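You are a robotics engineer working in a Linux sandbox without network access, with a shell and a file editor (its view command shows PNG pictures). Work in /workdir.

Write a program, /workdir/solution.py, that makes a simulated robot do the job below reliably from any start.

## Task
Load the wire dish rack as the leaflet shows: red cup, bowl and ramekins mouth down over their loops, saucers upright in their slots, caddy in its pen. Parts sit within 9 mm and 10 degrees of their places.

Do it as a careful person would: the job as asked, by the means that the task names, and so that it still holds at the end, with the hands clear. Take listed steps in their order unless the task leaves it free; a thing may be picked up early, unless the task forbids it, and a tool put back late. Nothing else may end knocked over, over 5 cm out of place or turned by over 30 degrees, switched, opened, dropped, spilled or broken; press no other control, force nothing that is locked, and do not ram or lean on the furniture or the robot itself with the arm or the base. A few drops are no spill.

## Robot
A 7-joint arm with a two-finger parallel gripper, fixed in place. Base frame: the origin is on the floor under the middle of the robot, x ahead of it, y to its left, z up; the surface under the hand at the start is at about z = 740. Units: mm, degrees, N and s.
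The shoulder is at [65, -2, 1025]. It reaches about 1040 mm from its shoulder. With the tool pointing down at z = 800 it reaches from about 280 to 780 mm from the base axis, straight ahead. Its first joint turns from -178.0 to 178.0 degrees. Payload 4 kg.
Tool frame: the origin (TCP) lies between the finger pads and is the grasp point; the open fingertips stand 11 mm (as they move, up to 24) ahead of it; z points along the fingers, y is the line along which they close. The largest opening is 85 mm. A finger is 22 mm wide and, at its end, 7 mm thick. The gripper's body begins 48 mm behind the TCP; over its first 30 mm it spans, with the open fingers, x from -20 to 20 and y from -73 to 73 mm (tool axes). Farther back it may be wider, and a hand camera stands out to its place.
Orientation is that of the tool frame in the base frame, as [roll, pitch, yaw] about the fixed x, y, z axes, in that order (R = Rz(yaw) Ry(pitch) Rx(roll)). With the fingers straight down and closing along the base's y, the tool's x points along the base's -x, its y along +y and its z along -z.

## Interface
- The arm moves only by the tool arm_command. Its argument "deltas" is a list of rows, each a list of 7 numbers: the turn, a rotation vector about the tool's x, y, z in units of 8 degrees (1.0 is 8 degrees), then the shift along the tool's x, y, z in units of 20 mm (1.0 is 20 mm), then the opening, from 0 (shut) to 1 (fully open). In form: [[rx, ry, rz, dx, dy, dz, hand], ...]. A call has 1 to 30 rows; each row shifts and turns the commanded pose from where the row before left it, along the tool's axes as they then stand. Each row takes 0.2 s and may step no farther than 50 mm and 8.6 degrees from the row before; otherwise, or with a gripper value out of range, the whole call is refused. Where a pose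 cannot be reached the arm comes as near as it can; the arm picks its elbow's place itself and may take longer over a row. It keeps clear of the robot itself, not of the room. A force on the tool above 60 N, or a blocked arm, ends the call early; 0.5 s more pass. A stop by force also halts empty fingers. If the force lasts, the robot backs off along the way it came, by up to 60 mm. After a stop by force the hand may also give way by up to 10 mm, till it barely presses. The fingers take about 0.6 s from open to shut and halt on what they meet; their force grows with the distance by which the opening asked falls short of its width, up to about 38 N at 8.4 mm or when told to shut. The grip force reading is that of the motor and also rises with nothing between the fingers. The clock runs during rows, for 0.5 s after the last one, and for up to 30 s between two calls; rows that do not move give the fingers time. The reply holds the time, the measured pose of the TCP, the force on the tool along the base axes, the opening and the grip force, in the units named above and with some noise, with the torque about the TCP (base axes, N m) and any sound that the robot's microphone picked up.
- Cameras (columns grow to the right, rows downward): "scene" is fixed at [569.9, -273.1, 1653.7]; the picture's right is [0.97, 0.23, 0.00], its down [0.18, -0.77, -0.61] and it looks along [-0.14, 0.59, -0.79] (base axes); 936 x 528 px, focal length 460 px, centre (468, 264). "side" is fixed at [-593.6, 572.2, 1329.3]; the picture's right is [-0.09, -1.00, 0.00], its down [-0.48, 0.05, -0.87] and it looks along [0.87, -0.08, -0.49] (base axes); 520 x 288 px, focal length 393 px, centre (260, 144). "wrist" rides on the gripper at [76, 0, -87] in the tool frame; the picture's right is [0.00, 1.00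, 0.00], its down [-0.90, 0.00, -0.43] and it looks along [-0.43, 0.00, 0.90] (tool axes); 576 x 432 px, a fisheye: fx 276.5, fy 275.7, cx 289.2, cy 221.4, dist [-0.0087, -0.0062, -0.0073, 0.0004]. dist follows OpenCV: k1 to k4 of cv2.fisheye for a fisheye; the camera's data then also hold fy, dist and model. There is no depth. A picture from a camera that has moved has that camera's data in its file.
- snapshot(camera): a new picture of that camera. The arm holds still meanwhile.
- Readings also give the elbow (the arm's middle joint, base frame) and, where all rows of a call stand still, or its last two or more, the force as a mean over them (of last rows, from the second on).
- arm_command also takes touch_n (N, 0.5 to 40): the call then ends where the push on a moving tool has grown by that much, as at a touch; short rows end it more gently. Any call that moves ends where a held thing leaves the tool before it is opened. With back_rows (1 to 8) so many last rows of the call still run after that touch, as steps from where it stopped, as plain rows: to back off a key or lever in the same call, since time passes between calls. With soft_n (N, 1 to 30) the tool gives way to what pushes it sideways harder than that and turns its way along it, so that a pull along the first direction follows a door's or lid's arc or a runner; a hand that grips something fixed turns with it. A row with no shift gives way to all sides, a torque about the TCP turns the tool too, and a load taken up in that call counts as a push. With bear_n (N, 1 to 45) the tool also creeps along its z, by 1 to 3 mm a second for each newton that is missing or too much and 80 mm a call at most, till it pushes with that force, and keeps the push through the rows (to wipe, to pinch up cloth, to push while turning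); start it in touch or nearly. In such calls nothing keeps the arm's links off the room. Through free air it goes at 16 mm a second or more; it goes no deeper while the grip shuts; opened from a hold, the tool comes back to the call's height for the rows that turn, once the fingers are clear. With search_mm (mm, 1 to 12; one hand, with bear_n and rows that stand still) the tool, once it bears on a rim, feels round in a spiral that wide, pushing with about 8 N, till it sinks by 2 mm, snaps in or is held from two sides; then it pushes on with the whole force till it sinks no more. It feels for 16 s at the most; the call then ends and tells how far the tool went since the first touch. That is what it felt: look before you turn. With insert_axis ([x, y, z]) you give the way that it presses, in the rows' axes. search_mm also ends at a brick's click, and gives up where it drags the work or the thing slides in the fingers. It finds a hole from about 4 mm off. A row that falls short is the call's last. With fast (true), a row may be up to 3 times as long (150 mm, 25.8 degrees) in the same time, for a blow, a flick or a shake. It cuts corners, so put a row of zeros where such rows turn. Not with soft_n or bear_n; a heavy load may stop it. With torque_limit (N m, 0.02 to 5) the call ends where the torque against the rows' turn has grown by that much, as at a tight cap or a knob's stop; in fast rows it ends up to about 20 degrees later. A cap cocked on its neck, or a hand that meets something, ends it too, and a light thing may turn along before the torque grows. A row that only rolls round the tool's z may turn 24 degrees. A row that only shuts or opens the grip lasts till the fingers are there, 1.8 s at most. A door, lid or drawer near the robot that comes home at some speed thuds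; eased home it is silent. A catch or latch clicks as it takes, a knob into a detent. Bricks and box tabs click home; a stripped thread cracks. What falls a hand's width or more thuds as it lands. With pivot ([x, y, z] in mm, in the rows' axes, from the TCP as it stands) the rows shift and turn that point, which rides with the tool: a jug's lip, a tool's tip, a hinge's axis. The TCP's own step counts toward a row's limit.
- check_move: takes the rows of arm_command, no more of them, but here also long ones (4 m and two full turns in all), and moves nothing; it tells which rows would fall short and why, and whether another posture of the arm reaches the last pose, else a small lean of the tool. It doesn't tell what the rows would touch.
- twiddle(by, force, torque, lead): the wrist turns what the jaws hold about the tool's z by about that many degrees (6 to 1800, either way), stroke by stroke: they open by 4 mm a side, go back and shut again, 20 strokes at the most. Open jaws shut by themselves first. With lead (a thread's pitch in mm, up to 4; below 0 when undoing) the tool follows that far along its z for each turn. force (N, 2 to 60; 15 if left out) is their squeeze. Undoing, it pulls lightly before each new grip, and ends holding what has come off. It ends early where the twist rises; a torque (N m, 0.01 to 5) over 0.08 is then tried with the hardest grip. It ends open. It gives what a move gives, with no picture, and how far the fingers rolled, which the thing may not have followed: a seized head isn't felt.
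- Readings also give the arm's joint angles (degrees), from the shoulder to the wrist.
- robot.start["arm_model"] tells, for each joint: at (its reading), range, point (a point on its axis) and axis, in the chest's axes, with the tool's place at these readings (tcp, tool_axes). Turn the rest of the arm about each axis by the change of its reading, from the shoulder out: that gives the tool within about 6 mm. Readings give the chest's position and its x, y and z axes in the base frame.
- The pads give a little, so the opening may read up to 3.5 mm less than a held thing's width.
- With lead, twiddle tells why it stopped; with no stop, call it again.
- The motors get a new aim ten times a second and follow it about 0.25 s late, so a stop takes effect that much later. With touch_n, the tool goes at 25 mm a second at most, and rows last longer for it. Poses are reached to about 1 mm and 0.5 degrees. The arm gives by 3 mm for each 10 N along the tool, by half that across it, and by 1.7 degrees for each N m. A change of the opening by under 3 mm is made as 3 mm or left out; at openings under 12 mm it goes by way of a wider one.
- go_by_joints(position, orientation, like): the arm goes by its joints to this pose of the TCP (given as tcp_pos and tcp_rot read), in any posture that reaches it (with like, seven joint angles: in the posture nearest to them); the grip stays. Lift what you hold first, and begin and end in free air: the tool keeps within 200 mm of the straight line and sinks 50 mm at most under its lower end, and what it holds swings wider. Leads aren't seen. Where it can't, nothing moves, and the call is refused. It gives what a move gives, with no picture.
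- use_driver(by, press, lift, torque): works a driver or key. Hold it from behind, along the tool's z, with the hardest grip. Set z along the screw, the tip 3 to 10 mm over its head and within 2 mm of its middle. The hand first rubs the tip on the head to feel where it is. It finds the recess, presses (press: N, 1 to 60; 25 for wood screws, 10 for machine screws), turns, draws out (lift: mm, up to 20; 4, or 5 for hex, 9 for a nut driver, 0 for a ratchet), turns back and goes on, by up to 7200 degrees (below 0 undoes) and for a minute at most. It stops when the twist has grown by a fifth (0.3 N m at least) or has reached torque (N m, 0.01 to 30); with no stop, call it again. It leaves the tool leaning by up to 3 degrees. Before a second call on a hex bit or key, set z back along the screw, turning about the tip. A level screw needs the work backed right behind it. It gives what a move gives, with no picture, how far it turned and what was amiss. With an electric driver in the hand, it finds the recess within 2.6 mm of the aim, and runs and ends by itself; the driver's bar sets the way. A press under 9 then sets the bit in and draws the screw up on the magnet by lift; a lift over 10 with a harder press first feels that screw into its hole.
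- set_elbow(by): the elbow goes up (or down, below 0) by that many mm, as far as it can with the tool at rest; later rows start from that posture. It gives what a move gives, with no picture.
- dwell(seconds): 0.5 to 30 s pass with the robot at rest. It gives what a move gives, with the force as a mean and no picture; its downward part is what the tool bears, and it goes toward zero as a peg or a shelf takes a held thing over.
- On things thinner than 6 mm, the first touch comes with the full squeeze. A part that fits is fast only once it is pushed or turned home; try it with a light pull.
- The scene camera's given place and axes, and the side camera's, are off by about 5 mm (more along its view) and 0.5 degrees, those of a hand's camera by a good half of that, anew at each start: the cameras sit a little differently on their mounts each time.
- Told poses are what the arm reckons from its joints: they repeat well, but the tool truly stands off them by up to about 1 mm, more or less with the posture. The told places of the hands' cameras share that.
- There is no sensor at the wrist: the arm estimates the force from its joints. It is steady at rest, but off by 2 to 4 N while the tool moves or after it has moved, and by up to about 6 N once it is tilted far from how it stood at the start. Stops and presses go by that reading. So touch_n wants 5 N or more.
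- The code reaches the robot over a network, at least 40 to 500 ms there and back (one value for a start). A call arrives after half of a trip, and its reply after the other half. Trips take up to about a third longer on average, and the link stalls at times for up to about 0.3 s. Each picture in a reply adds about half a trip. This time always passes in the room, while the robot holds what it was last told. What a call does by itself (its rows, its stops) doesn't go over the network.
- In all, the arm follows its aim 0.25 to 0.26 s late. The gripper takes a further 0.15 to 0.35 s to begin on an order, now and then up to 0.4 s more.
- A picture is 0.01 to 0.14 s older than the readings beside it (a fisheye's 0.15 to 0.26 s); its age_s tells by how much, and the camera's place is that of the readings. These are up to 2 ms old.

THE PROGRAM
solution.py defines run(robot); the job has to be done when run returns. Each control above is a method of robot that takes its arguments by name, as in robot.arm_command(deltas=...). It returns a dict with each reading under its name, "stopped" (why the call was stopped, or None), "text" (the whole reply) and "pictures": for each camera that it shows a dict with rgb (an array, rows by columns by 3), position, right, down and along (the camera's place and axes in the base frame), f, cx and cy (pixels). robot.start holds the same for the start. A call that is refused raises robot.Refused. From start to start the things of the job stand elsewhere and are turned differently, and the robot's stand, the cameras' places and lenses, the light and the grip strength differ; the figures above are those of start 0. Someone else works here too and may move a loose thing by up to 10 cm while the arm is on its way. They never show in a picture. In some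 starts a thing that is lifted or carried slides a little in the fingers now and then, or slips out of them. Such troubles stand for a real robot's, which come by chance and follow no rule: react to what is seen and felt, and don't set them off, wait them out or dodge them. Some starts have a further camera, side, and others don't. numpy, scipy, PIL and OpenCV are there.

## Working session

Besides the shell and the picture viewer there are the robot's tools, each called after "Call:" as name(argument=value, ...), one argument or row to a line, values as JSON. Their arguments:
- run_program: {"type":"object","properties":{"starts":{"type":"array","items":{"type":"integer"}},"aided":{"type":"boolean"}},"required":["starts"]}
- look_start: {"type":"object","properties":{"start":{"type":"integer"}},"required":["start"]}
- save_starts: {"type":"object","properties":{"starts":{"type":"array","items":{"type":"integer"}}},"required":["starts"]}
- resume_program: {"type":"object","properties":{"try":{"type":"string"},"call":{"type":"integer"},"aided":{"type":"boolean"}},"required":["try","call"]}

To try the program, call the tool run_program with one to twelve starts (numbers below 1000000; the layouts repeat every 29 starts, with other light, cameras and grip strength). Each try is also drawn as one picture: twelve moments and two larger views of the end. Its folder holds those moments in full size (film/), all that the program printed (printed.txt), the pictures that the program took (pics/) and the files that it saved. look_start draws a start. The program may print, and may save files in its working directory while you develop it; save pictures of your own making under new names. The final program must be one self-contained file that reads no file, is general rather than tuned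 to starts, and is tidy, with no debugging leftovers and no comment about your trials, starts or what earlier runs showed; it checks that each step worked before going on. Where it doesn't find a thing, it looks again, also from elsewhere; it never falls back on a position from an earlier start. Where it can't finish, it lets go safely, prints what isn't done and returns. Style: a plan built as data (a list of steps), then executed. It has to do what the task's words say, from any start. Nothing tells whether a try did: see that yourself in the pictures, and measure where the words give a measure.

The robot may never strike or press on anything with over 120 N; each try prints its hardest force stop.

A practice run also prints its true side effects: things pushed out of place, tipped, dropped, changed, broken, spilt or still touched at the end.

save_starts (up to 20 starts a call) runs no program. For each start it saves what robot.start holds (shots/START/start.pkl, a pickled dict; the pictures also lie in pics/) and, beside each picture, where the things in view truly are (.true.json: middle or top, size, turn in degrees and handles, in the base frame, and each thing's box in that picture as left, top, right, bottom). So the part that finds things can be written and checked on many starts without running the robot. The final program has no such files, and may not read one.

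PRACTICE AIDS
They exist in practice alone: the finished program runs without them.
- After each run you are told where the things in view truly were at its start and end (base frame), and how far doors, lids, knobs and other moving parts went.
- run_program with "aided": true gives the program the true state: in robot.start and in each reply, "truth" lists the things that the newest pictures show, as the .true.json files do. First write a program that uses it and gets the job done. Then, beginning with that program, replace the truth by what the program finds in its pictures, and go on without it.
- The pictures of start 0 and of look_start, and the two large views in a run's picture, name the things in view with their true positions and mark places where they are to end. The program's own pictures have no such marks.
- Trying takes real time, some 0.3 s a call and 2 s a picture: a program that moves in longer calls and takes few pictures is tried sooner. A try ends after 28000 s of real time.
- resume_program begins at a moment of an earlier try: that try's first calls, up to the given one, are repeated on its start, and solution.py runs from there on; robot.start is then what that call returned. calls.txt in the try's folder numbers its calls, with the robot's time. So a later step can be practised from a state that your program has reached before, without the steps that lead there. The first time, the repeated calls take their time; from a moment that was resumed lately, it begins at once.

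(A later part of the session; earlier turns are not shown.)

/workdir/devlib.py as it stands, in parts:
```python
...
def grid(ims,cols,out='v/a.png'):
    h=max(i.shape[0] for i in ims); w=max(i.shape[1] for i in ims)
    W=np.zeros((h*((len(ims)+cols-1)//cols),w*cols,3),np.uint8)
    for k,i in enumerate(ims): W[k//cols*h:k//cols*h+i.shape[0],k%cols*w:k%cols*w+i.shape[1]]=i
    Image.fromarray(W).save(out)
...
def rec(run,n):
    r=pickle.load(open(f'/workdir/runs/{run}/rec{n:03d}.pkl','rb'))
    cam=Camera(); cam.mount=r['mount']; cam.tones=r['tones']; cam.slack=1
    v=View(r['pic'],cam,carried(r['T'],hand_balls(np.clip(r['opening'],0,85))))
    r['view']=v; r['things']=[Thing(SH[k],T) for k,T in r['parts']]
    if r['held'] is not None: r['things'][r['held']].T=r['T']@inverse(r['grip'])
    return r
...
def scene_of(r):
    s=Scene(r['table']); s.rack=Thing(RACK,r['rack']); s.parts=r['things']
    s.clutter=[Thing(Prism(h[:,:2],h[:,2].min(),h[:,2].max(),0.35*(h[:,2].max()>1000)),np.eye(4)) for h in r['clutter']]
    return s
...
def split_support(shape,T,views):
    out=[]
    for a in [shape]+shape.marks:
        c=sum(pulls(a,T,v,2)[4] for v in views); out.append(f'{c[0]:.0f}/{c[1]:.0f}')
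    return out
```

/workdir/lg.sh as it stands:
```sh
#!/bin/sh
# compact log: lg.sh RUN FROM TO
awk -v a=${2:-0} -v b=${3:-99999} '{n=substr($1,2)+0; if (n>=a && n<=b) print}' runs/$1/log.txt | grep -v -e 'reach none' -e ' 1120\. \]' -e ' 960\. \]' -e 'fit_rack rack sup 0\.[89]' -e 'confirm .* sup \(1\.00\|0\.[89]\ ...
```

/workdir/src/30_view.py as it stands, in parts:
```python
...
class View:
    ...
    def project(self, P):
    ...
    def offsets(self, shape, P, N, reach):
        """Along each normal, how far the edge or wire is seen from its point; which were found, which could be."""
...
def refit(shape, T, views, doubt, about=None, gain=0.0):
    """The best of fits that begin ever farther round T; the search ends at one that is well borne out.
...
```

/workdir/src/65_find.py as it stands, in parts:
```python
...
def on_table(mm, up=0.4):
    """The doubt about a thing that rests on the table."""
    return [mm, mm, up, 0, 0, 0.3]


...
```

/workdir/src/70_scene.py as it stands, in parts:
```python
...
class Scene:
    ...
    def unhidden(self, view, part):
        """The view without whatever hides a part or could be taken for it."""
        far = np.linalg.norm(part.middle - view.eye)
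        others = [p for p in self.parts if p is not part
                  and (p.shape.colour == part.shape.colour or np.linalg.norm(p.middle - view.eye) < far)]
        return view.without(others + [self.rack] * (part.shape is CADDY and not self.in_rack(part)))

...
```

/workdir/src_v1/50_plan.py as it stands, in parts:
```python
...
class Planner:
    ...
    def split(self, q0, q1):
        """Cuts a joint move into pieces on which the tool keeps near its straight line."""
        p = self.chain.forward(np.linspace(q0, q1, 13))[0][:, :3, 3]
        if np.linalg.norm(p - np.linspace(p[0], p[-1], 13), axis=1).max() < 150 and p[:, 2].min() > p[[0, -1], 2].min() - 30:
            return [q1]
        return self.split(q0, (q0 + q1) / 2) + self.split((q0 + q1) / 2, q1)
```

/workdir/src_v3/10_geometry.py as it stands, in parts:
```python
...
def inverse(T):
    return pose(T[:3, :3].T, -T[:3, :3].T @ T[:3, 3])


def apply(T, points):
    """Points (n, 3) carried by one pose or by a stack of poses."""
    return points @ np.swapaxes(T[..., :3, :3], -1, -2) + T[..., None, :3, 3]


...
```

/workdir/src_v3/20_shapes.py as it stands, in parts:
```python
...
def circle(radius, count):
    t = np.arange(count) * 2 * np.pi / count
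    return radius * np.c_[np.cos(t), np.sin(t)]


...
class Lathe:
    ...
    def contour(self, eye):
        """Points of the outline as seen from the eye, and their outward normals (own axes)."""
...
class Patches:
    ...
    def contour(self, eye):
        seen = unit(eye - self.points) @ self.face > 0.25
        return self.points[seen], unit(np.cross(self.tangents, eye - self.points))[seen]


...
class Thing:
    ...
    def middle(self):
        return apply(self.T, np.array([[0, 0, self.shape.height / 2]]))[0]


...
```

```bash
cd /workdir; for r in 61 58; do echo == $r; grep -E "FORCED|!!|caddy sup|fingers \(0|STOP" runs/012_start$r/log.txt | grep -v "changed by as much\|measure_grip" | cut -c1-130 | sed 's/   */ /g' | head -52; done
```

```text
== 61
[28 76s] fingers (0,) -> 4.5 cpu 0.0
[36 88s] STOP go_by_joints the held thing left the tool; the commanded pose is now the measured one [] F [-0.5, -2.2, 0.8] w 0.
[36 88s] !! reach Trouble('the saucer slipped out of the fingers')
[62 150s] fingers (0,) -> 4.0 cpu 0.0
[88 193s] fingers (0,) -> 4.0 cpu 0.0
[96 204s] !! seat Trouble('there is no clear way to the seat of the second saucer')
[136 283s] fingers (0,) -> 4.0 cpu 0.0
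[152 310s] FORCED caddy 1 side
[152 310s] !! approach Trouble('there is no clear way to the caddy')
[168 347s] FORCED caddy 5 side
[168 347s] !! approach Trouble('there is no clear way to the caddy')
[183 393s] FORCED caddy 2 end
[186 407s] follow caddy sup 0.87 vis 1.00 d 2.0 2.3 err [-0.9 -0.4 -0.5] tilt 0/0 
[188 409s] follow caddy sup 0.44 vis 1.00 d 3.8 4.3 err [-1. 3.5 -0.6] tilt 0/0 
[188 409s] !! approach Trouble('the caddy is not where it was')
[206 448s] FORCED caddy 4 end
[206 448s] !! approach Trouble('there is no clear way to the caddy')
[223 503s] follow caddy sup 1.00 vis 1.00 d 0.9 0.1 err [-1. -0.4 -0.6] tilt 0/0 
[225 505s] follow caddy sup 0.99 vis 0.94 d 0.5 0.3 err [-0.7 -0.4 -1. ] tilt 0/0 
[227 509s] follow caddy sup 1.00 vis 0.89 d 0.8 0.1 err [-1. -1.1 -1.3] tilt 0/0 
[228 511s] fingers (0,) -> 4.0 cpu 0.0
[243 534s] confirm caddy sup 1.00 vis 1.00 d 2.0 1.1 err [ 0.4 0.5 -2.8] tilt 1/0 
[243 534s] FORCED cup 2 side
[251 547s] fingers (0,) -> 70.4 cpu 0.0
[264 567s] FORCED cup 3 side
[272 579s] fingers (0,) -> 65.9 cpu 0.0
[284 594s] fingers (0,) -> 63.7 cpu 0.0
[300 616s] fingers (0,) -> 62.7 cpu 0.0
[311 634s] FORCED bowl 2 side
[318 648s] fingers (0,) -> 4.8 cpu 0.0
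[329 667s] FORCED bowl 3 side
[338 681s] fingers (0,) -> 64.0 cpu 0.0
[350 694s] fingers (0,) -> 68.0 cpu 0.0
[366 718s] fingers (0,) -> 63.7 cpu 0.0
[377 735s] FORCED ramekin 2 side
[385 750s] fingers (0,) -> 57.3 cpu 0.0
[389 760s] STOP go_by_joints the held thing left the tool; the commanded pose is now the measured one [] F [-0.6, 1.4, 1.1] w 3
[389 760s] !! reach Trouble('the ramekin slipped out of the fingers')
[408 800s] confirm caddy sup 0.91 vis 1.00 d 2.1 1.9 err [ 0.1 0.7 -0.7] tilt 1/0 
[408 800s] FORCED ramekin 4 side
[415 816s] fingers (0,) -> 41.6 cpu 0.0
[425 831s] FORCED ramekin 3 side
[432 844s] fingers (0,) -> 55.7 cpu 0.0
[444 858s] fingers (0,) -> 56.0 cpu 0.0
[458 879s] fingers (0,) -> 55.2 cpu 0.0
[479 914s] fingers (0,) -> 57.3 cpu 0.0
[495 938s] fingers (0,) -> 56.0 cpu 0.0
[510 959s] fingers (0,) -> 54.7 cpu 0.0
[528 991s] confirm caddy sup 0.91 vis 1.00 d 0.4 0.3 err [ 0.2 0.8 -0.3] tilt 1/0 
== 58
[27 67s] fingers (0,) -> 4.4 cpu 0.0
[58 119s] fingers (0,) -> 4.0 cpu 0.0
[72 144s] FORCED caddy 1 side
[75 150s] follow caddy sup 0.97 vis 0.61 d 0.3 0.2 err [ 1.3 0.4 -0.2] tilt 0/0 
[77 152s] follow caddy sup 0.99 vis 0.74 d 0.3 0.0 err [ 1.3 0.6 -0.3] tilt 0/0 
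[79 156s] follow caddy sup 0.99 vis 0.66 d 0.6 0.2 err [ 0.7 0.6 -0.4] tilt 0/0 
[80 158s] fingers (0,) -> 4.0 cpu 0.0
[95 183s] follow caddy sup 0.49 vis 0.57 d 4.3 1.1 err [-0.9 -1.7 0.4] tilt 88/88 
[95 183s] !! lay Trouble('the caddy is not where it was')
[114 226s] FORCED caddy 5 side
[116 238s] follow caddy sup 0.79 vis 1.00 d 0.9 0.3 err [2. 0. 0.5] tilt 88/88 
[118 240s] follow caddy sup 0.76 vis 0.62 d 0.4 0.2 err [ 1.7 -0.3 0.5] tilt 88/88 
[120 244s] follow caddy sup 0.47 vis 0.26 d 0.1 0.2 err [ 1.7 -0.2 0.6] tilt 88/88 
[120 244s] !! pick Trouble('the caddy is not where it was')
[140 291s] FORCED caddy 2 end
[140 291s] !! approach Trouble('there is no clear way to the caddy')
[155 335s] FORCED caddy 4 end
[155 335s] !! approach Trouble('there is no clear way to the caddy')
[173 395s] follow caddy sup 0.88 vis 1.00 d 0.9 0.2 err [ 2.9 -0.4 0.4] tilt 88/88 
[175 397s] follow caddy sup 0.55 vis 0.75 d 0.7 2.1 err [ 2.3 -0.5 0.2] tilt 88/88 
[177 402s] follow caddy sup 0.61 vis 0.66 d 0.7 1.1 err [1.3 2.2 0.2] tilt 88/88 
[178 404s] fingers (0,) -> 4.0 cpu 0.0
[191 427s] follow caddy sup 0.99 vis 0.57 d 1.7 0.6 err [ 0.9 -0.4 -0.1] tilt 0/0 
[195 436s] follow caddy sup 1.00 vis 1.00 d 0.4 0.0 err [ 0.7 -0.3 -0.4] tilt 0/0 
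[197 438s] follow caddy sup 0.99 vis 0.93 d 0.3 0.1 err [ 1. -0.4 -0.3] tilt 0/0 
[199 442s] follow caddy sup 1.00 vis 0.89 d 0.6 0.0 err [ 1.1 -1. -0.4] tilt 0/0 
[200 444s] fingers (0,) -> 4.0 cpu 0.0
[215 467s] confirm caddy sup 1.00 vis 1.00 d 1.3 0.8 err [-0.4 0.7 -1.1] tilt 0/0 
[215 467s] FORCED cup 2 side
[224 482s] fingers (0,) -> 69.5 cpu 0.0
[239 507s] FORCED cup 3 side
[247 521s] fingers (0,) -> 66.4 cpu 0.0
[259 536s] fingers (0,) -> 63.6 cpu 0.0
[273 559s] fingers (0,) -> 63.2 cpu 0.0
[285 581s] FORCED bowl 2 side
[292 593s] fingers (0,) -> 5.2 cpu 0.0
[306 615s] FORCED bowl 3 side
[315 635s] fingers (0,) -> 64.5 cpu 0.0
[327 650s] fingers (0,) -> 66.8 cpu 0.0
[343 675s] fingers (0,) -> 62.8 cpu 0.0
[358 698s] FORCED ramekin 2 side
[366 717s] fingers (0,) -> 56.1 cpu 0.0
[378 739s] FORCED ramekin 4 side
[386 752s] fingers (0,) -> 42.0 cpu 0.0
[396 767s] FORCED ramekin 3 side
[403 781s] fingers (0,) -> 56.1 cpu 0.0
[415 798s] fingers (0,) -> 55.2 cpu 0.0
[429 821s] fingers (0,) -> 54.4 cpu 0.0
[451 861s] fingers (0,) -> 56.1 cpu 0.0
[467 889s] fingers (0,) -> 56.1 cpu 0.0
[482 912s] fingers (0,) -> 54.8 cpu 0.0
[502 950s] confirm caddy sup 0.95 vis 0.98 d 1.2 0.8 err [ 0.4 0.2 -0.4] tilt 1/0 
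```

```bash
cd /workdir; for r in 86 65; do echo == $r; grep -E "FORCED|!!|caddy sup|STOP" runs/012_start$r/log.txt | grep -v "changed by as much" | cut -c1-130 | sed 's/   */ /g' | awk '!/FORCED cup/{print} /FORCED cup/{exit}' | head -75; done
```

```text
== 86
[64 128s] FORCED caddy 1 side
[66 134s] follow caddy sup 0.95 vis 0.61 d 0.6 0.2 err [-1.1 -0.1 0.2] tilt 0/0 
[68 136s] follow caddy sup 0.99 vis 0.75 d 1.4 0.1 err [ 0.1 -0.8 0.2] tilt 0/0 
[70 139s] follow caddy sup 0.99 vis 0.66 d 1.0 0.0 err [-0.4 0. 0.3] tilt 0/0 
[73 141s] measure_grip caddy sup 0.97 vis 0.68 d 0.3 1.1 err [-0.8 -0.2 0.2] tilt 1/0 w 4.0
[77 150s] measure_grip caddy sup 0.56 vis 0.54 d 5.1 5.2 err [ 0.9 -2.6 5.1] tilt 94/87 w 4.0
[80 153s] measure_grip caddy sup 0.69 vis 0.54 d 3.2 0.4 err [ 2. -4.6 6.8] tilt 88/83 w 4.0
[82 154s] measure_grip caddy sup 0.63 vis 0.66 d 1.4 5.1 err [ 3. -5.1 6.4] tilt 83/82 w 4.0
[85 158s] measure_grip caddy sup 0.60 vis 0.66 d 0.6 2.1 err [ 2.5 -5.2 4.2] tilt 86/88 w 4.0
[87 160s] follow caddy sup 0.60 vis 0.66 d 7.7 0.3 err [-0.6 1.2 0.2] tilt 88/88 
[88 162s] FORCED caddy 5 side
[91 166s] follow caddy sup 0.15 vis 0.91 d 1.7 1.1 err [ 4.8 27.6 0.2] tilt 88/88 
[93 172s] follow caddy sup 0.85 vis 0.89 d 1.0 1.0 err [ 0.3 -2.4 0.4] tilt 88/88 
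[95 174s] follow caddy sup 0.84 vis 0.61 d 0.6 0.3 err [ 0.8 -2. 0.4] tilt 88/88 
[97 177s] follow caddy sup 0.67 vis 0.30 d 0.5 0.8 err [ 0.5 -1.7 0.7] tilt 88/88 
[100 180s] measure_grip caddy sup 0.82 vis 0.27 d 3.4 2.2 err [ 1.6 -4.2 3.3] tilt 90/88 w 4.0
[102 182s] measure_grip caddy sup 0.78 vis 0.27 d 0.4 0.4 err [ 1.8 -3.1 3.2] tilt 88/86 w 4.0
[105 186s] measure_grip caddy sup 0.61 vis 0.26 d 1.1 1.1 err [ 1.1 -3.3 3.8] tilt 89/88 w 4.0
[107 188s] follow caddy sup 0.69 vis 0.33 d 0.9 0.4 err [ 1.7 -3.4 0.4] tilt 88/88 
[108 189s] FORCED caddy 2 end
[108 189s] !! approach Trouble('there is no clear way to the caddy')
[126 225s] FORCED caddy 4 end
[126 225s] !! approach Trouble('there is no clear way to the caddy')
[143 321s] follow caddy sup 0.85 vis 1.00 d 1.1 1.1 err [ 0.9 -1.8 -0.2] tilt 88/88 
[145 323s] follow caddy sup 0.80 vis 0.74 d 6.2 0.3 err [-5. 0.1 -0.5] tilt 88/88 
[147 327s] follow caddy sup 0.55 vis 0.66 d 4.5 1.1 err [-1.3 2.7 -0.4] tilt 88/88 
[147 327s] !! pick Trouble('the caddy moved from between the fingers')
[167 396s] follow caddy sup 0.88 vis 1.00 d 1.3 0.3 err [ 0.5 -0.6 -0.1] tilt 88/88 
[169 398s] follow caddy sup 0.70 vis 0.74 d 4.1 0.5 err [-3.6 -0.3 -0.3] tilt 88/88 
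[171 401s] follow caddy sup 0.55 vis 0.67 d 0.8 0.4 err [-4.1 0.1 0.1] tilt 88/88 
[171 401s] !! pick Trouble('the caddy is not where it was')
[191 470s] follow caddy sup 0.88 vis 1.00 d 0.6 0.3 err [ 0.4 -1.4 0.3] tilt 88/88 
[193 472s] follow caddy sup 0.61 vis 0.74 d 2.8 0.2 err [1.2 1.3 0.3] tilt 88/88 
[195 475s] follow caddy sup 0.50 vis 0.67 d 0.4 0.8 err [1.6 1.2 0.2] tilt 88/88 
[195 475s] !! pick Trouble('the caddy moved from between the fingers')
[215 545s] follow caddy sup 0.66 vis 1.00 d 7.3 1.7 err [ 3.9 -10.6 5.9] tilt 73/88 
[217 547s] follow caddy sup 0.44 vis 0.71 d 5.0 4.7 err [ 2.5 -5.7 5.9] tilt 73/88 
[220 551s] follow caddy sup 0.89 vis 1.00 d 1.4 0.4 err [ 1.2 -0. -0.1] tilt 88/88 
[222 552s] follow caddy sup 0.64 vis 0.74 d 1.8 1.8 err [ 0.7 1.7 -0.2] tilt 88/88 
[224 555s] follow caddy sup 0.54 vis 0.67 d 1.1 0.7 err [1.6 2. 0.3] tilt 88/88 
[228 560s] measure_grip caddy sup 0.42 vis 0.55 d 2.4 6.4 err [ 0.4 -0.5 1.8] tilt 94/88 w 4.0
[232 568s] measure_grip caddy sup 0.98 vis 0.67 d 1.7 0.9 err [-1.4 -0.1 0.4] tilt 1/0 w 4.0
[235 571s] measure_grip caddy sup 0.97 vis 0.68 d 0.6 0.3 err [-1.2 -0.1 0.3] tilt 0/1 w 4.0
[237 574s] follow caddy sup 0.99 vis 0.67 d 0.8 0.5 err [-0.5 -0.6 0.1] tilt 0/0 
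[241 579s] follow caddy sup 1.00 vis 1.00 d 1.1 0.0 err [0.4 0.1 0.1] tilt 0/0 
[243 580s] follow caddy sup 0.98 vis 0.92 d 0.9 0.4 err [-0.4 -0.4 -0.2] tilt 0/0 
[245 583s] follow caddy sup 1.00 vis 0.89 d 0.7 0.1 err [-0.3 -0.6 0.4] tilt 0/0 
[248 586s] measure_grip caddy sup 1.00 vis 0.87 d 0.8 0.6 err [-0.7 -0.2 -0.1] tilt 1/0 w 4.0
[255 595s] measure_grip caddy sup 0.99 vis 0.88 d 1.2 0.8 err [-1.1 -0.3 0.1] tilt 1/1 w 4.0
[258 600s] measure_grip caddy sup 0.99 vis 0.88 d 0.5 0.2 err [-0.7 -0.4 0.8] tilt 0/0 w 4.0
[261 604s] confirm caddy sup 0.98 vis 1.00 d 1.1 2.2 err [-1. -0.5 -0.3] tilt 2/0 
== 65
[68 130s] FORCED caddy 1 side
[68 130s] !! approach Trouble('there is no clear way to the caddy')
[84 165s] FORCED caddy 5 side
[84 165s] !! approach Trouble('there is no clear way to the caddy')
[100 227s] FORCED caddy 2 end
[103 253s] follow caddy sup 0.99 vis 1.00 d 0.6 0.1 err [ 0.3 0.3 -0.3] tilt 0/0 
[105 255s] follow caddy sup 0.89 vis 1.00 d 0.5 0.0 err [ 0.6 0.6 -0.5] tilt 0/0 
[107 258s] follow caddy sup 0.92 vis 0.97 d 0.7 0.0 err [ 1.3 0.4 -0.4] tilt 0/0 
[110 262s] measure_grip caddy sup 0.87 vis 0.77 d 1.2 1.3 err [ 0.8 0.6 -0.4] tilt 1/0 w 55.2
[118 280s] measure_grip caddy sup 0.51 vis 0.75 d 1.7 5.8 err [-1.2 -0.7 0.7] tilt 82/86 w 55.2
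[121 284s] measure_grip caddy sup 0.50 vis 0.75 d 2.4 3.7 err [-3.3 -1.2 -0.1] tilt 84/92 w 55.2
[123 286s] follow caddy sup 0.65 vis 0.96 d 3.8 1.6 err [-1.8 3.4 0.1] tilt 88/88 
[124 288s] FORCED caddy 4 end
[127 292s] follow caddy sup 0.81 vis 1.00 d 3.8 2.7 err [0.2 0.1 0.2] tilt 88/88 
[129 294s] follow caddy sup 0.77 vis 1.00 d 1.2 0.3 err [1.4 0.3 0.4] tilt 88/88 
[131 298s] follow caddy sup 0.53 vis 0.93 d 0.7 0.3 err [ 1.8 -0.1 0.8] tilt 88/88 
[131 298s] !! pick Trouble('the caddy is not where it was')
[149 336s] !! approach Trouble('there is no clear way to the caddy')
[182 491s] follow caddy sup 0.55 vis 1.00 d 0.7 0.2 err [-0.1 0.6 0.3] tilt 88/88 
[182 491s] !! approach Trouble('the caddy is not where it was')
```

```bash
cd /workdir; sh lg.sh 012_start61 28 152 | cut -c1-150 | head -64
```

```text
[28] fingers (0,) -> 4.5
[30] MG saucer sup 0.99 vis 0.63 d 0.4 0.7 err [ 0.8 0.5 -1.3] tilt 1/1 w 4.5
[30] seat first saucer
[36] STOP go_by_joints the held thing left the tool F [-0.5, -2.2, 0.8] w 0.0
[36] !! reach Trouble('the saucer slipped out of the fingers')
[36] recover 
[37] fingers (17,) -> 16.8
[37] survey
[47] fit_rack rack sup 0.77 vis 0.69 d 0.1 0.0 err [-1.2 -0.7 -0.2] tilt 0/0 
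[47] look_over_rack
[54] pick saucer first saucer
[55] reach cost 3.6 site [ 487.9 -320.8 770.5] q [-64. 24. 0. 118. -59. 40. -35.] dq 1
[60] confirm saucer sup 0.78 vis 0.82 d 1.1 1.1 err [ 2. 0. -1.2] tilt 36/36 
[62] fingers (0,) -> 4.0
[64] MG saucer sup 1.00 vis 0.63 d 2.4 1.5 err [ 2. -0.5 -2.2] tilt 37/37 w 4.0
[64] seat first saucer
[72] reach cost 0.7 site [ 499.1 -275. 808.4] q [ -2. 40. 0. 88. 50. 76. -31.] dq 0
[73] MG saucer sup 0.98 vis 0.65 d 1.9 0.7 err [-2.1 -2.6 -3.3] tilt 90/90 w 4.0
[73] fit_rack rack sup 0.78 vis 0.51 d 3.5 0.8 err [ 0.3 0.1 -0.1] tilt 0/0 
[76] MG saucer sup 0.63 vis 0.63 d 1.5 0.5 err [-2.9 -2.5 -3.9] tilt 90/90 w 4.0
[77] fingers (10.0, 17) -> 16.8
[79] confirm saucer sup 0.77 vis 1.00 d 2.5 2.8 err [-2.5 -2.2 -1.7] tilt 87/87 
[79] load second saucer
[79] pick saucer second saucer
[82] reach cost 0.6 site [ 376.9 -527.1 739.5] q [-87. 51. -0. 60. -39. 84. 25.] dq 1
[83] follow saucer sup 1.00 vis 1.00 d 1.4 0.0 err [-1.1 -0.4 -0.9] tilt 0/0 
[85] follow saucer sup 0.99 vis 0.89 d 1.3 0.0 err [-0.7 0.6 -1.5] tilt 0/0 
[87] follow saucer sup 0.94 vis 0.84 d 0.6 0.0 err [-1. 0.5 -2.1] tilt 0/0 
[88] fingers (0,) -> 4.0
[90] MG saucer sup 0.99 vis 0.62 d 0.8 0.4 err [ 0.5 1.1 -2.3] tilt 0/1 w 4.0
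[90] seat second saucer
[95] reach cost 0.6 site [ 511.9 -216.1 808.4] q [ 5. 40. 0. 87. 48. 79. -40.] dq 1
[96] MG saucer sup 1.00 vis 0.48 d 9.1 5.0 err [-1.3 -1.9 -2.2] tilt 90/90 w 3.5
[96] !! seat Trouble('there is no clear way to the seat of the second saucer')
[96] recover 
[98] MG saucer sup 1.00 vis 0.50 d 1.3 0.3 err [-1.8 -2.6 -2.7] tilt 89/89 w 3.5
[98] lay 
[104] reach cost 2.7 site [ 404. -468. 740.] q [-80. 57. 0. 72. -39. 70. 31.] dq 1
[105] MG saucer sup 1.00 vis 0.75 d 5.9 3.9 err [ 1.2 1.8 -2.3] tilt 4/4 w 3.2
[108] MG saucer sup 0.80 vis 0.74 d 0.8 0.2 err [ 1. 1.5 -1.8] tilt 0/0 w 3.2
[109] fingers (9.2, 17) -> 16.8
[110] follow saucer sup 0.81 vis 0.90 d 2.2 0.0 err [ 0. 0.1 -0.4] tilt 0/0 
[112] survey
[122] look_over_rack
[128] confirm saucer sup 0.79 vis 1.00 d 1.6 0.5 err [-1.3 -1.7 -0.7] tilt 87/87 
[128] pick saucer second saucer
[130] reach cost 1.0 site [ 401.3 -468.6 738.9] q [-82. 23. 0. 114. -62. 41. 22.] dq 1
[131] follow saucer sup 1.00 vis 1.00 d 1.1 0.0 err [ 0.1 -0.4 -1.3] tilt 0/0 
[133] follow saucer sup 0.96 vis 0.89 d 0.9 0.0 err [ 0.8 0.1 -1.6] tilt 0/0 
[135] follow saucer sup 0.95 vis 0.83 d 0.6 0.0 err [ 0.6 0.1 -2.1] tilt 0/0 
[136] fingers (0,) -> 4.0
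[138] MG saucer sup 1.00 vis 0.62 d 0.5 0.4 err [ 0.2 -0. -2.3] tilt 0/1 w 4.0
[138] seat second saucer
[145] reach cost 0.9 site [ 511. -215.8 808.1] q [ 5. 40. 0. 88. 48. 79. -40.] dq 2
[146] MG saucer sup 1.00 vis 0.40 d 6.2 0.2 err [-2.1 -1.5 -1.8] tilt 90/90 w 3.5
[149] MG saucer sup 0.58 vis 0.50 d 0.6 0.1 err [-0.8 -1.5 -1.3] tilt 90/90 w 3.5
[150] fingers (9.5, 17) -> 16.8
[152] confirm saucer sup 0.69 vis 0.77 d 2.5 3.5 err [-1.3 -2. -0.3] tilt 87/86 
[152] load caddy
[152] pick caddy caddy
[152] FORCED caddy 1 side
[152] !! approach Trouble('there is no clear way to the caddy')
[152] recover 
[152] survey
```

```bash
cd /workdir; cat > t27.py <<'EOF'
from devlib import *
ims=[]
for a in sys.argv[1:]:
    run,ns=a.split(':')
    for n in ns.split(','):
        r=rec(run,int(n)); s=scene_of(r); c=[p for p in s.parts if p.shape is CADDY][0]; v=s.unhidden(r['view'],c)
        f=refit(CADDY,c.T,[v],on_table(10)); S=2
        im=cv2.resize(np.clip(v.raw.astype(float)*1.5,0,255).astype(np.uint8),None,fx=S,fy=S,interpolation=cv2.INTER_CUBIC)
        for asp in [CADDY]+CADDY.marks:
            P,N=asp.contour(apply(inverse(f.T),v.eye[None])[0])
            if not len(P): continue
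            P,N=apply(f.T,P),N@f.T[:3,:3].T; off,found,free,scale=v.offsets(asp,P,N,2); ok=found&free&(abs(off)<2.2*(.4+.5/scale))
            for u,o,fr in zip(v.project(P),ok,free):
                cv2.circle(im,(int((u[0]+.5)*S),int((u[1]+.5)*S)),1,(0,255,0) if o else (255,0,0) if fr else (0,0,255),-1)
        u=(v.project(c.middle[None])[0]*S).astype(int); im=np.pad(im,((300,300),(300,300),(0,0)))[u[1]+20:u[1]+580,u[0]+20:u[0]+580].copy()
        cv2.putText(im,f'{run[9:]} {n} {f.support:.2f} {split_support(CADDY,f.T,[v])}',(5,20),0,.5,(255,255,0),1); ims.append(im)
grid(ims,3)
EOF
python t27.py 012_start58:95,120,175 012_start86:195 012_start65:131 012_start61:188
```

```text
(no output)
```

View /workdir/v/a.png

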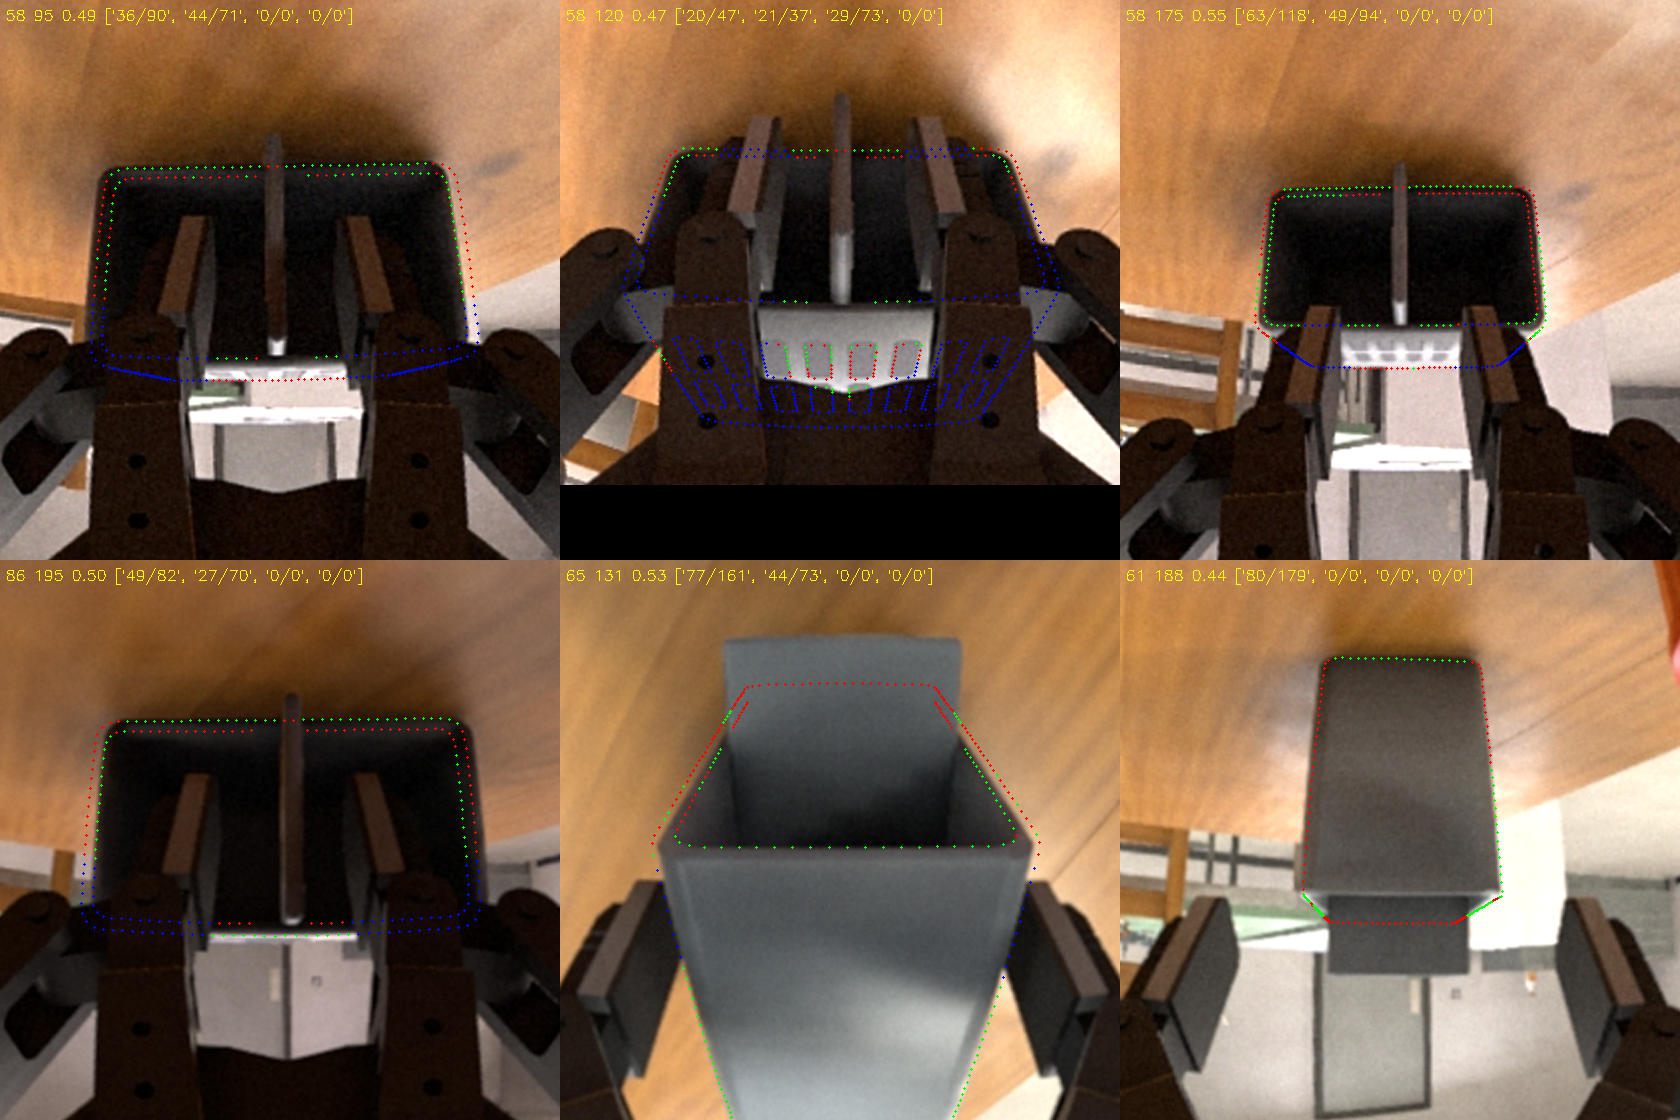

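```bash
cd /workdir; sh lg.sh 012_start65 131 400 | grep -v "fit_rack\|confirm\|look_over\|survey\|recover" | cut -c1-150 | head -70
```

```text
[131] follow caddy sup 0.53 vis 0.93 d 0.7 0.3 err [ 1.8 -0.1 0.8] tilt 88/88 
[131] !! pick Trouble('the caddy is not where it was')
[149] pick caddy caddy
[149] !! approach Trouble('there is no clear way to the caddy')
[180] pick caddy caddy
[181] reach cost 0.2 site [ 27.4 642.6 787. ] q [ 67. 54. 0. 55. -39. 83. -69.] dq 1
[182] follow caddy sup 0.55 vis 1.00 d 0.7 0.2 err [-0.1 0.6 0.3] tilt 88/88 
[182] !! approach Trouble('the caddy is not where it was')
[197] load cup
[197] pick cup cup
[197] FORCED cup 2 side
[198] reach cost 0.4 site [309.1 670.3 740. ] q [ 89. 45. -0. 78. 56. 51. -100.] dq 1
[199] follow cup sup 1.00 vis 0.92 d 2.0 0.0 err [ 0.9 -0.6 -0. ] tilt 0/0 
[201] follow cup sup 0.99 vis 0.91 d 0.5 0.0 err [ 1.2 -0.2 -0.1] tilt 0/0 
[203] follow cup sup 1.00 vis 0.64 d 0.7 0.0 err [ 1. 0. -0.7] tilt 0/0 
[204] fingers (0,) -> 69.5
[206] MG cup sup 1.00 vis 0.58 d 1.2 1.7 err [-1. -0.3 -0.8] tilt 2/0 w 69.5
[206] lay 
[211] reach cost 7.8 site [602.5 98.7 771.2] q [-21. 64. 0. 58. -34. 84. -47.] dq 1
[212] MG cup sup 1.00 vis 0.76 d 3.4 3.5 err [-0.8 0. 4.2] tilt 91/86 w 69.5
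[215] MG cup sup 0.98 vis 0.76 d 3.0 1.8 err [-0.2 0.3 1.3] tilt 90/87 w 69.5
[216] fingers (75.5, 85) -> 84.7
[217] follow cup sup 1.00 vis 0.78 d 9.2 1.9 err [ 1.6 1.1 -0.9] tilt 88/88 
[218] pick cup cup
[218] FORCED cup 3 side
[220] reach cost 0.3 site [613.3 102.3 769.3] q [ 6. 40. -0. 71. 2. 69. -88.] dq 1
[221] follow cup sup 1.00 vis 1.00 d 2.3 0.9 err [ 0.4 -0.9 -0.8] tilt 88/88 
[223] follow cup sup 1.00 vis 1.00 d 0.6 0.0 err [ 0. -0.5 -0.9] tilt 88/88 
[225] follow cup sup 0.97 vis 0.79 d 0.6 0.0 err [-0.2 0.1 -0.8] tilt 88/88 
[226] fingers (0,) -> 66.0
[228] MG cup sup 0.97 vis 0.74 d 0.4 0.5 err [ 0.3 -0.3 -0.8] tilt 88/88 w 66.0
[228] lay 
[229] reach cost 1.6 site [627.9 98.7 771.2] q [ 5. 48. -0. 79. 3. 54. -107.] dq 1
[230] MG cup sup 0.95 vis 0.74 d 0.6 0.0 err [-0.2 0.4 -0.5] tilt 88/88 w 66.0
[233] MG cup sup 0.97 vis 0.73 d 0.2 0.1 err [-0.4 0.5 -0.9] tilt 88/87 w 66.0
[234] fingers (72.0, 85) -> 85.1
[235] follow cup sup 0.99 vis 0.82 d 1.4 0.1 err [ 0.2 0.5 -0.3] tilt 88/88 
[235] pick cup cup
[237] follow cup sup 0.99 vis 1.00 d 0.8 0.1 err [ 0.1 -0.1 -0.8] tilt 88/88 
[238] fingers (0,) -> 63.6
[240] MG cup sup 0.98 vis 0.85 d 0.6 0.1 err [ 0.4 -0.2 -0.3] tilt 88/88 w 63.6
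[240] lay 
[244] reach cost 1.1 site [613.7 111.7 886. ] q [-12. 44. 0. 88. -52. 63. -57.] dq 1
[245] MG cup sup 0.99 vis 0.80 d 1.0 0.2 err [ 0.2 -0.3 -1.2] tilt 180/180 w 63.6
[248] MG cup sup 0.98 vis 0.84 d 0.4 0.1 err [-0.2 0.7 -0.7] tilt 180/180 w 63.6
[249] fingers (69.6, 85) -> 85.1
[250] follow cup sup 0.99 vis 0.93 d 0.9 0.0 
[250] pick cup cup
[252] follow cup sup 1.00 vis 1.00 d 0.6 0.0 
[253] fingers (0,) -> 63.1
[255] MG cup sup 0.99 vis 0.83 d 0.9 0.2 err [ 0.2 -0.2 -0.2] tilt 180/180 w 63.1
[255] seat cup
[259] reach cost 0.2 site [436.5 455.4 898. ] q [ 50. 42. -0. 57. -0. 81. -75.] dq 0
[260] MG cup sup 0.98 vis 0.84 d 0.9 0.0 err [ 0.6 -0.8 -0.5] tilt 180/180 w 63.1
[263] MG cup sup 0.98 vis 0.77 d 0.3 0.1 err [ 0.3 -0.3 0.2] tilt 180/180 w 63.1
[264] fingers (69.1, 85) -> 85.1
[266] load bowl
[266] pick bowl bowl
[266] FORCED bowl 2 side
[267] reach cost 0.2 site [389.6 762.7 739.7] q [ 58. 49. -0. 56. -18. 52. -50.] dq 1
[268] follow bowl sup 1.00 vis 1.00 d 2.7 0.0 err [ 0.2 -0.8 -1.3] tilt 0/0 
[270] follow bowl sup 0.98 vis 0.92 d 0.8 0.0 err [-0.2 -0.2 -1.6] tilt 0/0 
[272] follow bowl sup 0.92 vis 0.85 d 0.3 0.0 err [-0.1 -0.5 -1.6] tilt 0/0 
[273] fingers (0,) -> 4.4
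[275] MG bowl sup 0.96 vis 0.72 d 2.2 1.9 err [ 0.1 -0.1 -0.6] tilt 2/2 w 4.4
[275] lay 
[279] reach cost 7.8 site [621.6 28.6 766.3] q [ 29. 52. 0. 71. 39. 78. -35.] dq 1
[280] MG bowl sup 0.99 vis 0.71 d 0.4 0.6 err [ 0.7 -0.9 -0.6] tilt 67/68 w 4.4
[283] MG bowl sup 0.98 vis 0.72 d 0.9 0.6 err [ 0.4 -1.3 -0.1] tilt 68/68 w 4.4
[284] fingers (10.4, 28) -> 27.9
```

```bash
cd /workdir; grep -n "fell short" runs/012_start65/log.txt | head; n=$(grep -m1 "fell short" runs/012_start65/log.txt | sed 's/\[\([0-9]*\) .*/\1/'); sh lg.sh 012_start65 $((n-25)) 660 | grep -v "fit_rack\|confirm\|look_over" | cut -c1-150 | head -70
```

```text
427:[442 927s] !! lower Trouble('the arm fell short of the pose')
434:[446 932s] !! lower Trouble('the arm fell short of the pose')
440:[450 938s] !! lower Trouble('the arm fell short of the pose')
446:[454 943s] !! lower Trouble('the arm fell short of the pose')
[419] reach cost 0.5 site [399.4 248.4 794.3] q [ 36. 30. 0. 108. -1. 43. -19.] dq 2
[420] MG ramekin sup 0.98 vis 0.60 d 1.7 0.3 err [ 0.6 -0.6 0.2] tilt 180/180 w 55.2
[422] STOP arm_command stopped in row 17: touch F [-1.4, 0.4, -1.4] w 55.2
[423] MG ramekin sup 0.90 vis 0.60 d 0.7 1.2 err [ 1. -0.1 0.2] tilt 179/180 w 55.2
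[424] fingers (61.2, 72) -> 72.8
[426] load second ramekin
[426] pick ramekin second ramekin
[428] reach cost 0.9 site [166.9 560.1 740.2] q [ 50. 41. 0. 89. -54. 67. 124.] dq 4
[429] follow ramekin sup 1.00 vis 1.00 d 2.2 0.0 err [0.1 0.5 0.3] tilt 0/0 
[431] follow ramekin sup 0.93 vis 1.00 d 0.5 0.0 err [ 0.5 0.3 -0. ] tilt 0/0 
[433] follow ramekin sup 1.00 vis 0.93 d 0.6 0.0 err [ 0.3 0.7 -0.4] tilt 0/0 
[434] fingers (0,) -> 56.3
[436] MG ramekin sup 0.97 vis 0.67 d 1.1 0.5 err [ 0.2 0.2 -1.1] tilt 1/0 w 56.3
[436] lay 
[440] reach cost 1.7 site [198.1 515. 765.6] q [92. 65. 0. 54. 26. 89. 40.] dq 3
[441] MG ramekin sup 0.96 vis 0.43 d 1.8 2.2 err [0.8 0.8 1.1] tilt 83/81 w 56.3
[442] !! lower Trouble('the arm fell short of the pose')
[442] recover 
[443] MG ramekin sup 0.96 vis 0.40 d 0.9 3.4 err [0.7 0.9 0.9] tilt 84/79 w 56.3
[443] lay 
[444] reach cost 2.1 site [198.1 515. 765.6] q [91. 61. 0. 59. 23. 82. 41.] dq 1
[445] MG ramekin sup 0.96 vis 0.40 d 0.4 0.5 err [0.6 1.1 1. ] tilt 83/77 w 56.3
[446] !! lower Trouble('the arm fell short of the pose')
[447] MG ramekin sup 0.96 vis 0.40 d 0.1 0.7 err [0.7 0.2 0.3] tilt 83/76 w 56.3
[447] lay 
[448] reach cost 1.9 site [198.1 515. 765.6] q [90. 61. 0. 60. 23. 81. 41.] dq 2
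[449] MG ramekin sup 0.96 vis 0.40 d 0.4 0.4 err [0.7 1.2 1.2] tilt 83/77 w 56.3
[450] !! lower Trouble('the arm fell short of the pose')
[451] MG ramekin sup 0.96 vis 0.40 d 0.2 0.6 err [0.7 0.3 1.3] tilt 83/76 w 56.3
[451] lay 
[452] reach cost 1.8 site [198.1 515. 765.6] q [90. 61. 0. 60. 22. 81. 41.] dq 2
[453] MG ramekin sup 0.96 vis 0.40 d 0.7 0.5 err [1.7 0.5 0.4] tilt 84/76 w 56.3
[454] !! lower Trouble('the arm fell short of the pose')
[454] touch_down
[455] STOP arm_command stopped in row 4: touch F [-2.4, 1.9, 0.1] w 56.3
[456] fingers (62.3, 76) -> 75.9
[458] survey
[474] pick ramekin second ramekin
[476] reach cost 0.9 site [214.6 517.1 739.6] q [ 84. 48. -34. 85. 67. 90. -138.] dq 2
[477] follow ramekin sup 1.00 vis 1.00 d 1.2 0.0 err [ 0.7 0.3 -0.2] tilt 0/0 
[479] follow ramekin sup 1.00 vis 1.00 d 0.8 0.0 err [ 0.2 -0.3 -0.2] tilt 0/0 
[481] follow ramekin sup 1.00 vis 0.93 d 0.6 0.0 err [ 0.4 0.3 -0.1] tilt 0/0 
[482] fingers (0,) -> 57.2
[484] MG ramekin sup 0.95 vis 0.69 d 1.2 1.5 err [ 1. 0. -1.] tilt 1/0 w 57.2
[484] lay 
[485] reach cost 2.2 site [198.1 515. 765.6] q [ 83. 68. -27. 53. 48. 97. 30.] dq 2
[486] MG ramekin sup 0.96 vis 0.43 d 1.9 3.3 err [-0.2 0.6 0.7] tilt 85/84 w 57.2
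[489] MG ramekin sup 1.00 vis 0.36 d 1.2 2.6 err [0.3 0.7 1.3] tilt 87/84 w 57.2
[490] fingers (63.2, 76) -> 75.9
[491] follow ramekin sup 1.00 vis 0.52 d 2.8 0.3 err [0.4 0.2 0.4] tilt 85/85 
[491] pick ramekin second ramekin
[493] follow ramekin sup 1.00 vis 1.00 d 0.3 2.2 err [0.6 0.5 0.2] tilt 85/85 
[495] fingers (0,) -> 56.1
[497] MG ramekin sup 0.98 vis 0.72 d 2.1 1.2 err [ 0.8 1.4 -1.7] tilt 84/86 w 56.1
[497] lay 
[504] reach cost 1.0 site [246.1 508.4 782. ] q [88. 66. 0. 56. 32. 88. 42.] dq 0
[505] MG ramekin sup 1.00 vis 0.37 d 0.9 2.3 err [ 1. 0.8 -0.5] tilt 177/178 w 56.1
[508] MG ramekin sup 1.00 vis 0.37 d 0.2 0.4 err [1.4 0.2 0.1] tilt 180/180 w 56.1
[509] fingers (62.1, 76) -> 75.9
[510] follow ramekin sup 1.00 vis 0.54 d 0.2 0.0 
[510] pick ramekin second ramekin
[512] follow ramekin sup 1.00 vis 1.00 d 1.8 0.0 
[513] fingers (0,) -> 54.8
[515] MG ramekin sup 1.00 vis 0.61 d 1.5 0.5 err [ 1.2 0.8 -0.5] tilt 179/180 w 54.8
[515] seat second ramekin
[519] reach cost 0.4 site [450.6 173.9 794.4] q [ 24. 31. 0. 106. 1. 44. 34.] dq 0
[520] MG ramekin sup 1.00 vis 0.64 d 1.0 0.9 err [ 1. -0.7 -0.8] tilt 179/179 w 54.8
[523] MG ramekin sup 1.00 vis 0.61 d 0.8 0.6 err [0.6 0.1 0.3] tilt 180/179 w 54.8
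[524] fingers (60.8, 72) -> 71.9
[526] inspect
```

```bash
cd /workdir; grep -n "" runs/012_start65/calls.txt | sed -n '440,448p' | cut -c1-420; python t8.py 012_start65:436,441,445; python - <<'EOF'
from devlib import *
for n in (436,441,443,445):
    r=rec('012_start65',n); print(n,r['T'][:3,3],r['T'][:3,2],np.degrees(r['q']).round(1),[(p.shape.name,p.middle.round()) for p in r['things'] if p.shape is CADDY],[ (t['centre'],t['tilt']) for t in r['truth'] if 'caddy' in t['name']])
EOF
```

```text
440:440 925.2 s go_by_joints
441:441 925.4 s snapshot
442:442 926.6 s arm_command
443:443 926.8 s snapshot
444:444 930.9 s go_by_joints
445:445 931.0 s snapshot
446:446 932.2 s arm_command
447:447 932.4 s snapshot
448:448 936.2 s go_by_joints
436 [172.6 558.  801.6] [-0.6   0.43 -0.67] [ 50.3  54.8  -7.4  91.5 -58.2  51.5 134.6] [('caddy', array([518., 323., 793.]))] [([75.0, 633.0, 789.0], 88)]
441 [175.3 540.2 815.8] [ 0.42 -0.35 -0.84] [90.5 61.9 -1.7 56.3 25.7 85.6 40.2] [('caddy', array([518., 323., 793.]))] [([69.0, 637.0, 789.0], 88)]
443 [173.9 539.6 810.5] [ 0.39 -0.33 -0.86] [89.5 61.  -2.5 58.3 25.1 83.1 40. ] [('caddy', array([518., 323., 793.]))] [([69.0, 637.0, 789.0], 89)]
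445 [172.7 537.4 809.1] [ 0.38 -0.32 -0.87] [89.6 59.8 -1.4 60.4 23.4 80.8 41.1] [('caddy', array([518., 323., 793.]))] [([68.0, 635.0, 790.0], 88)]
```

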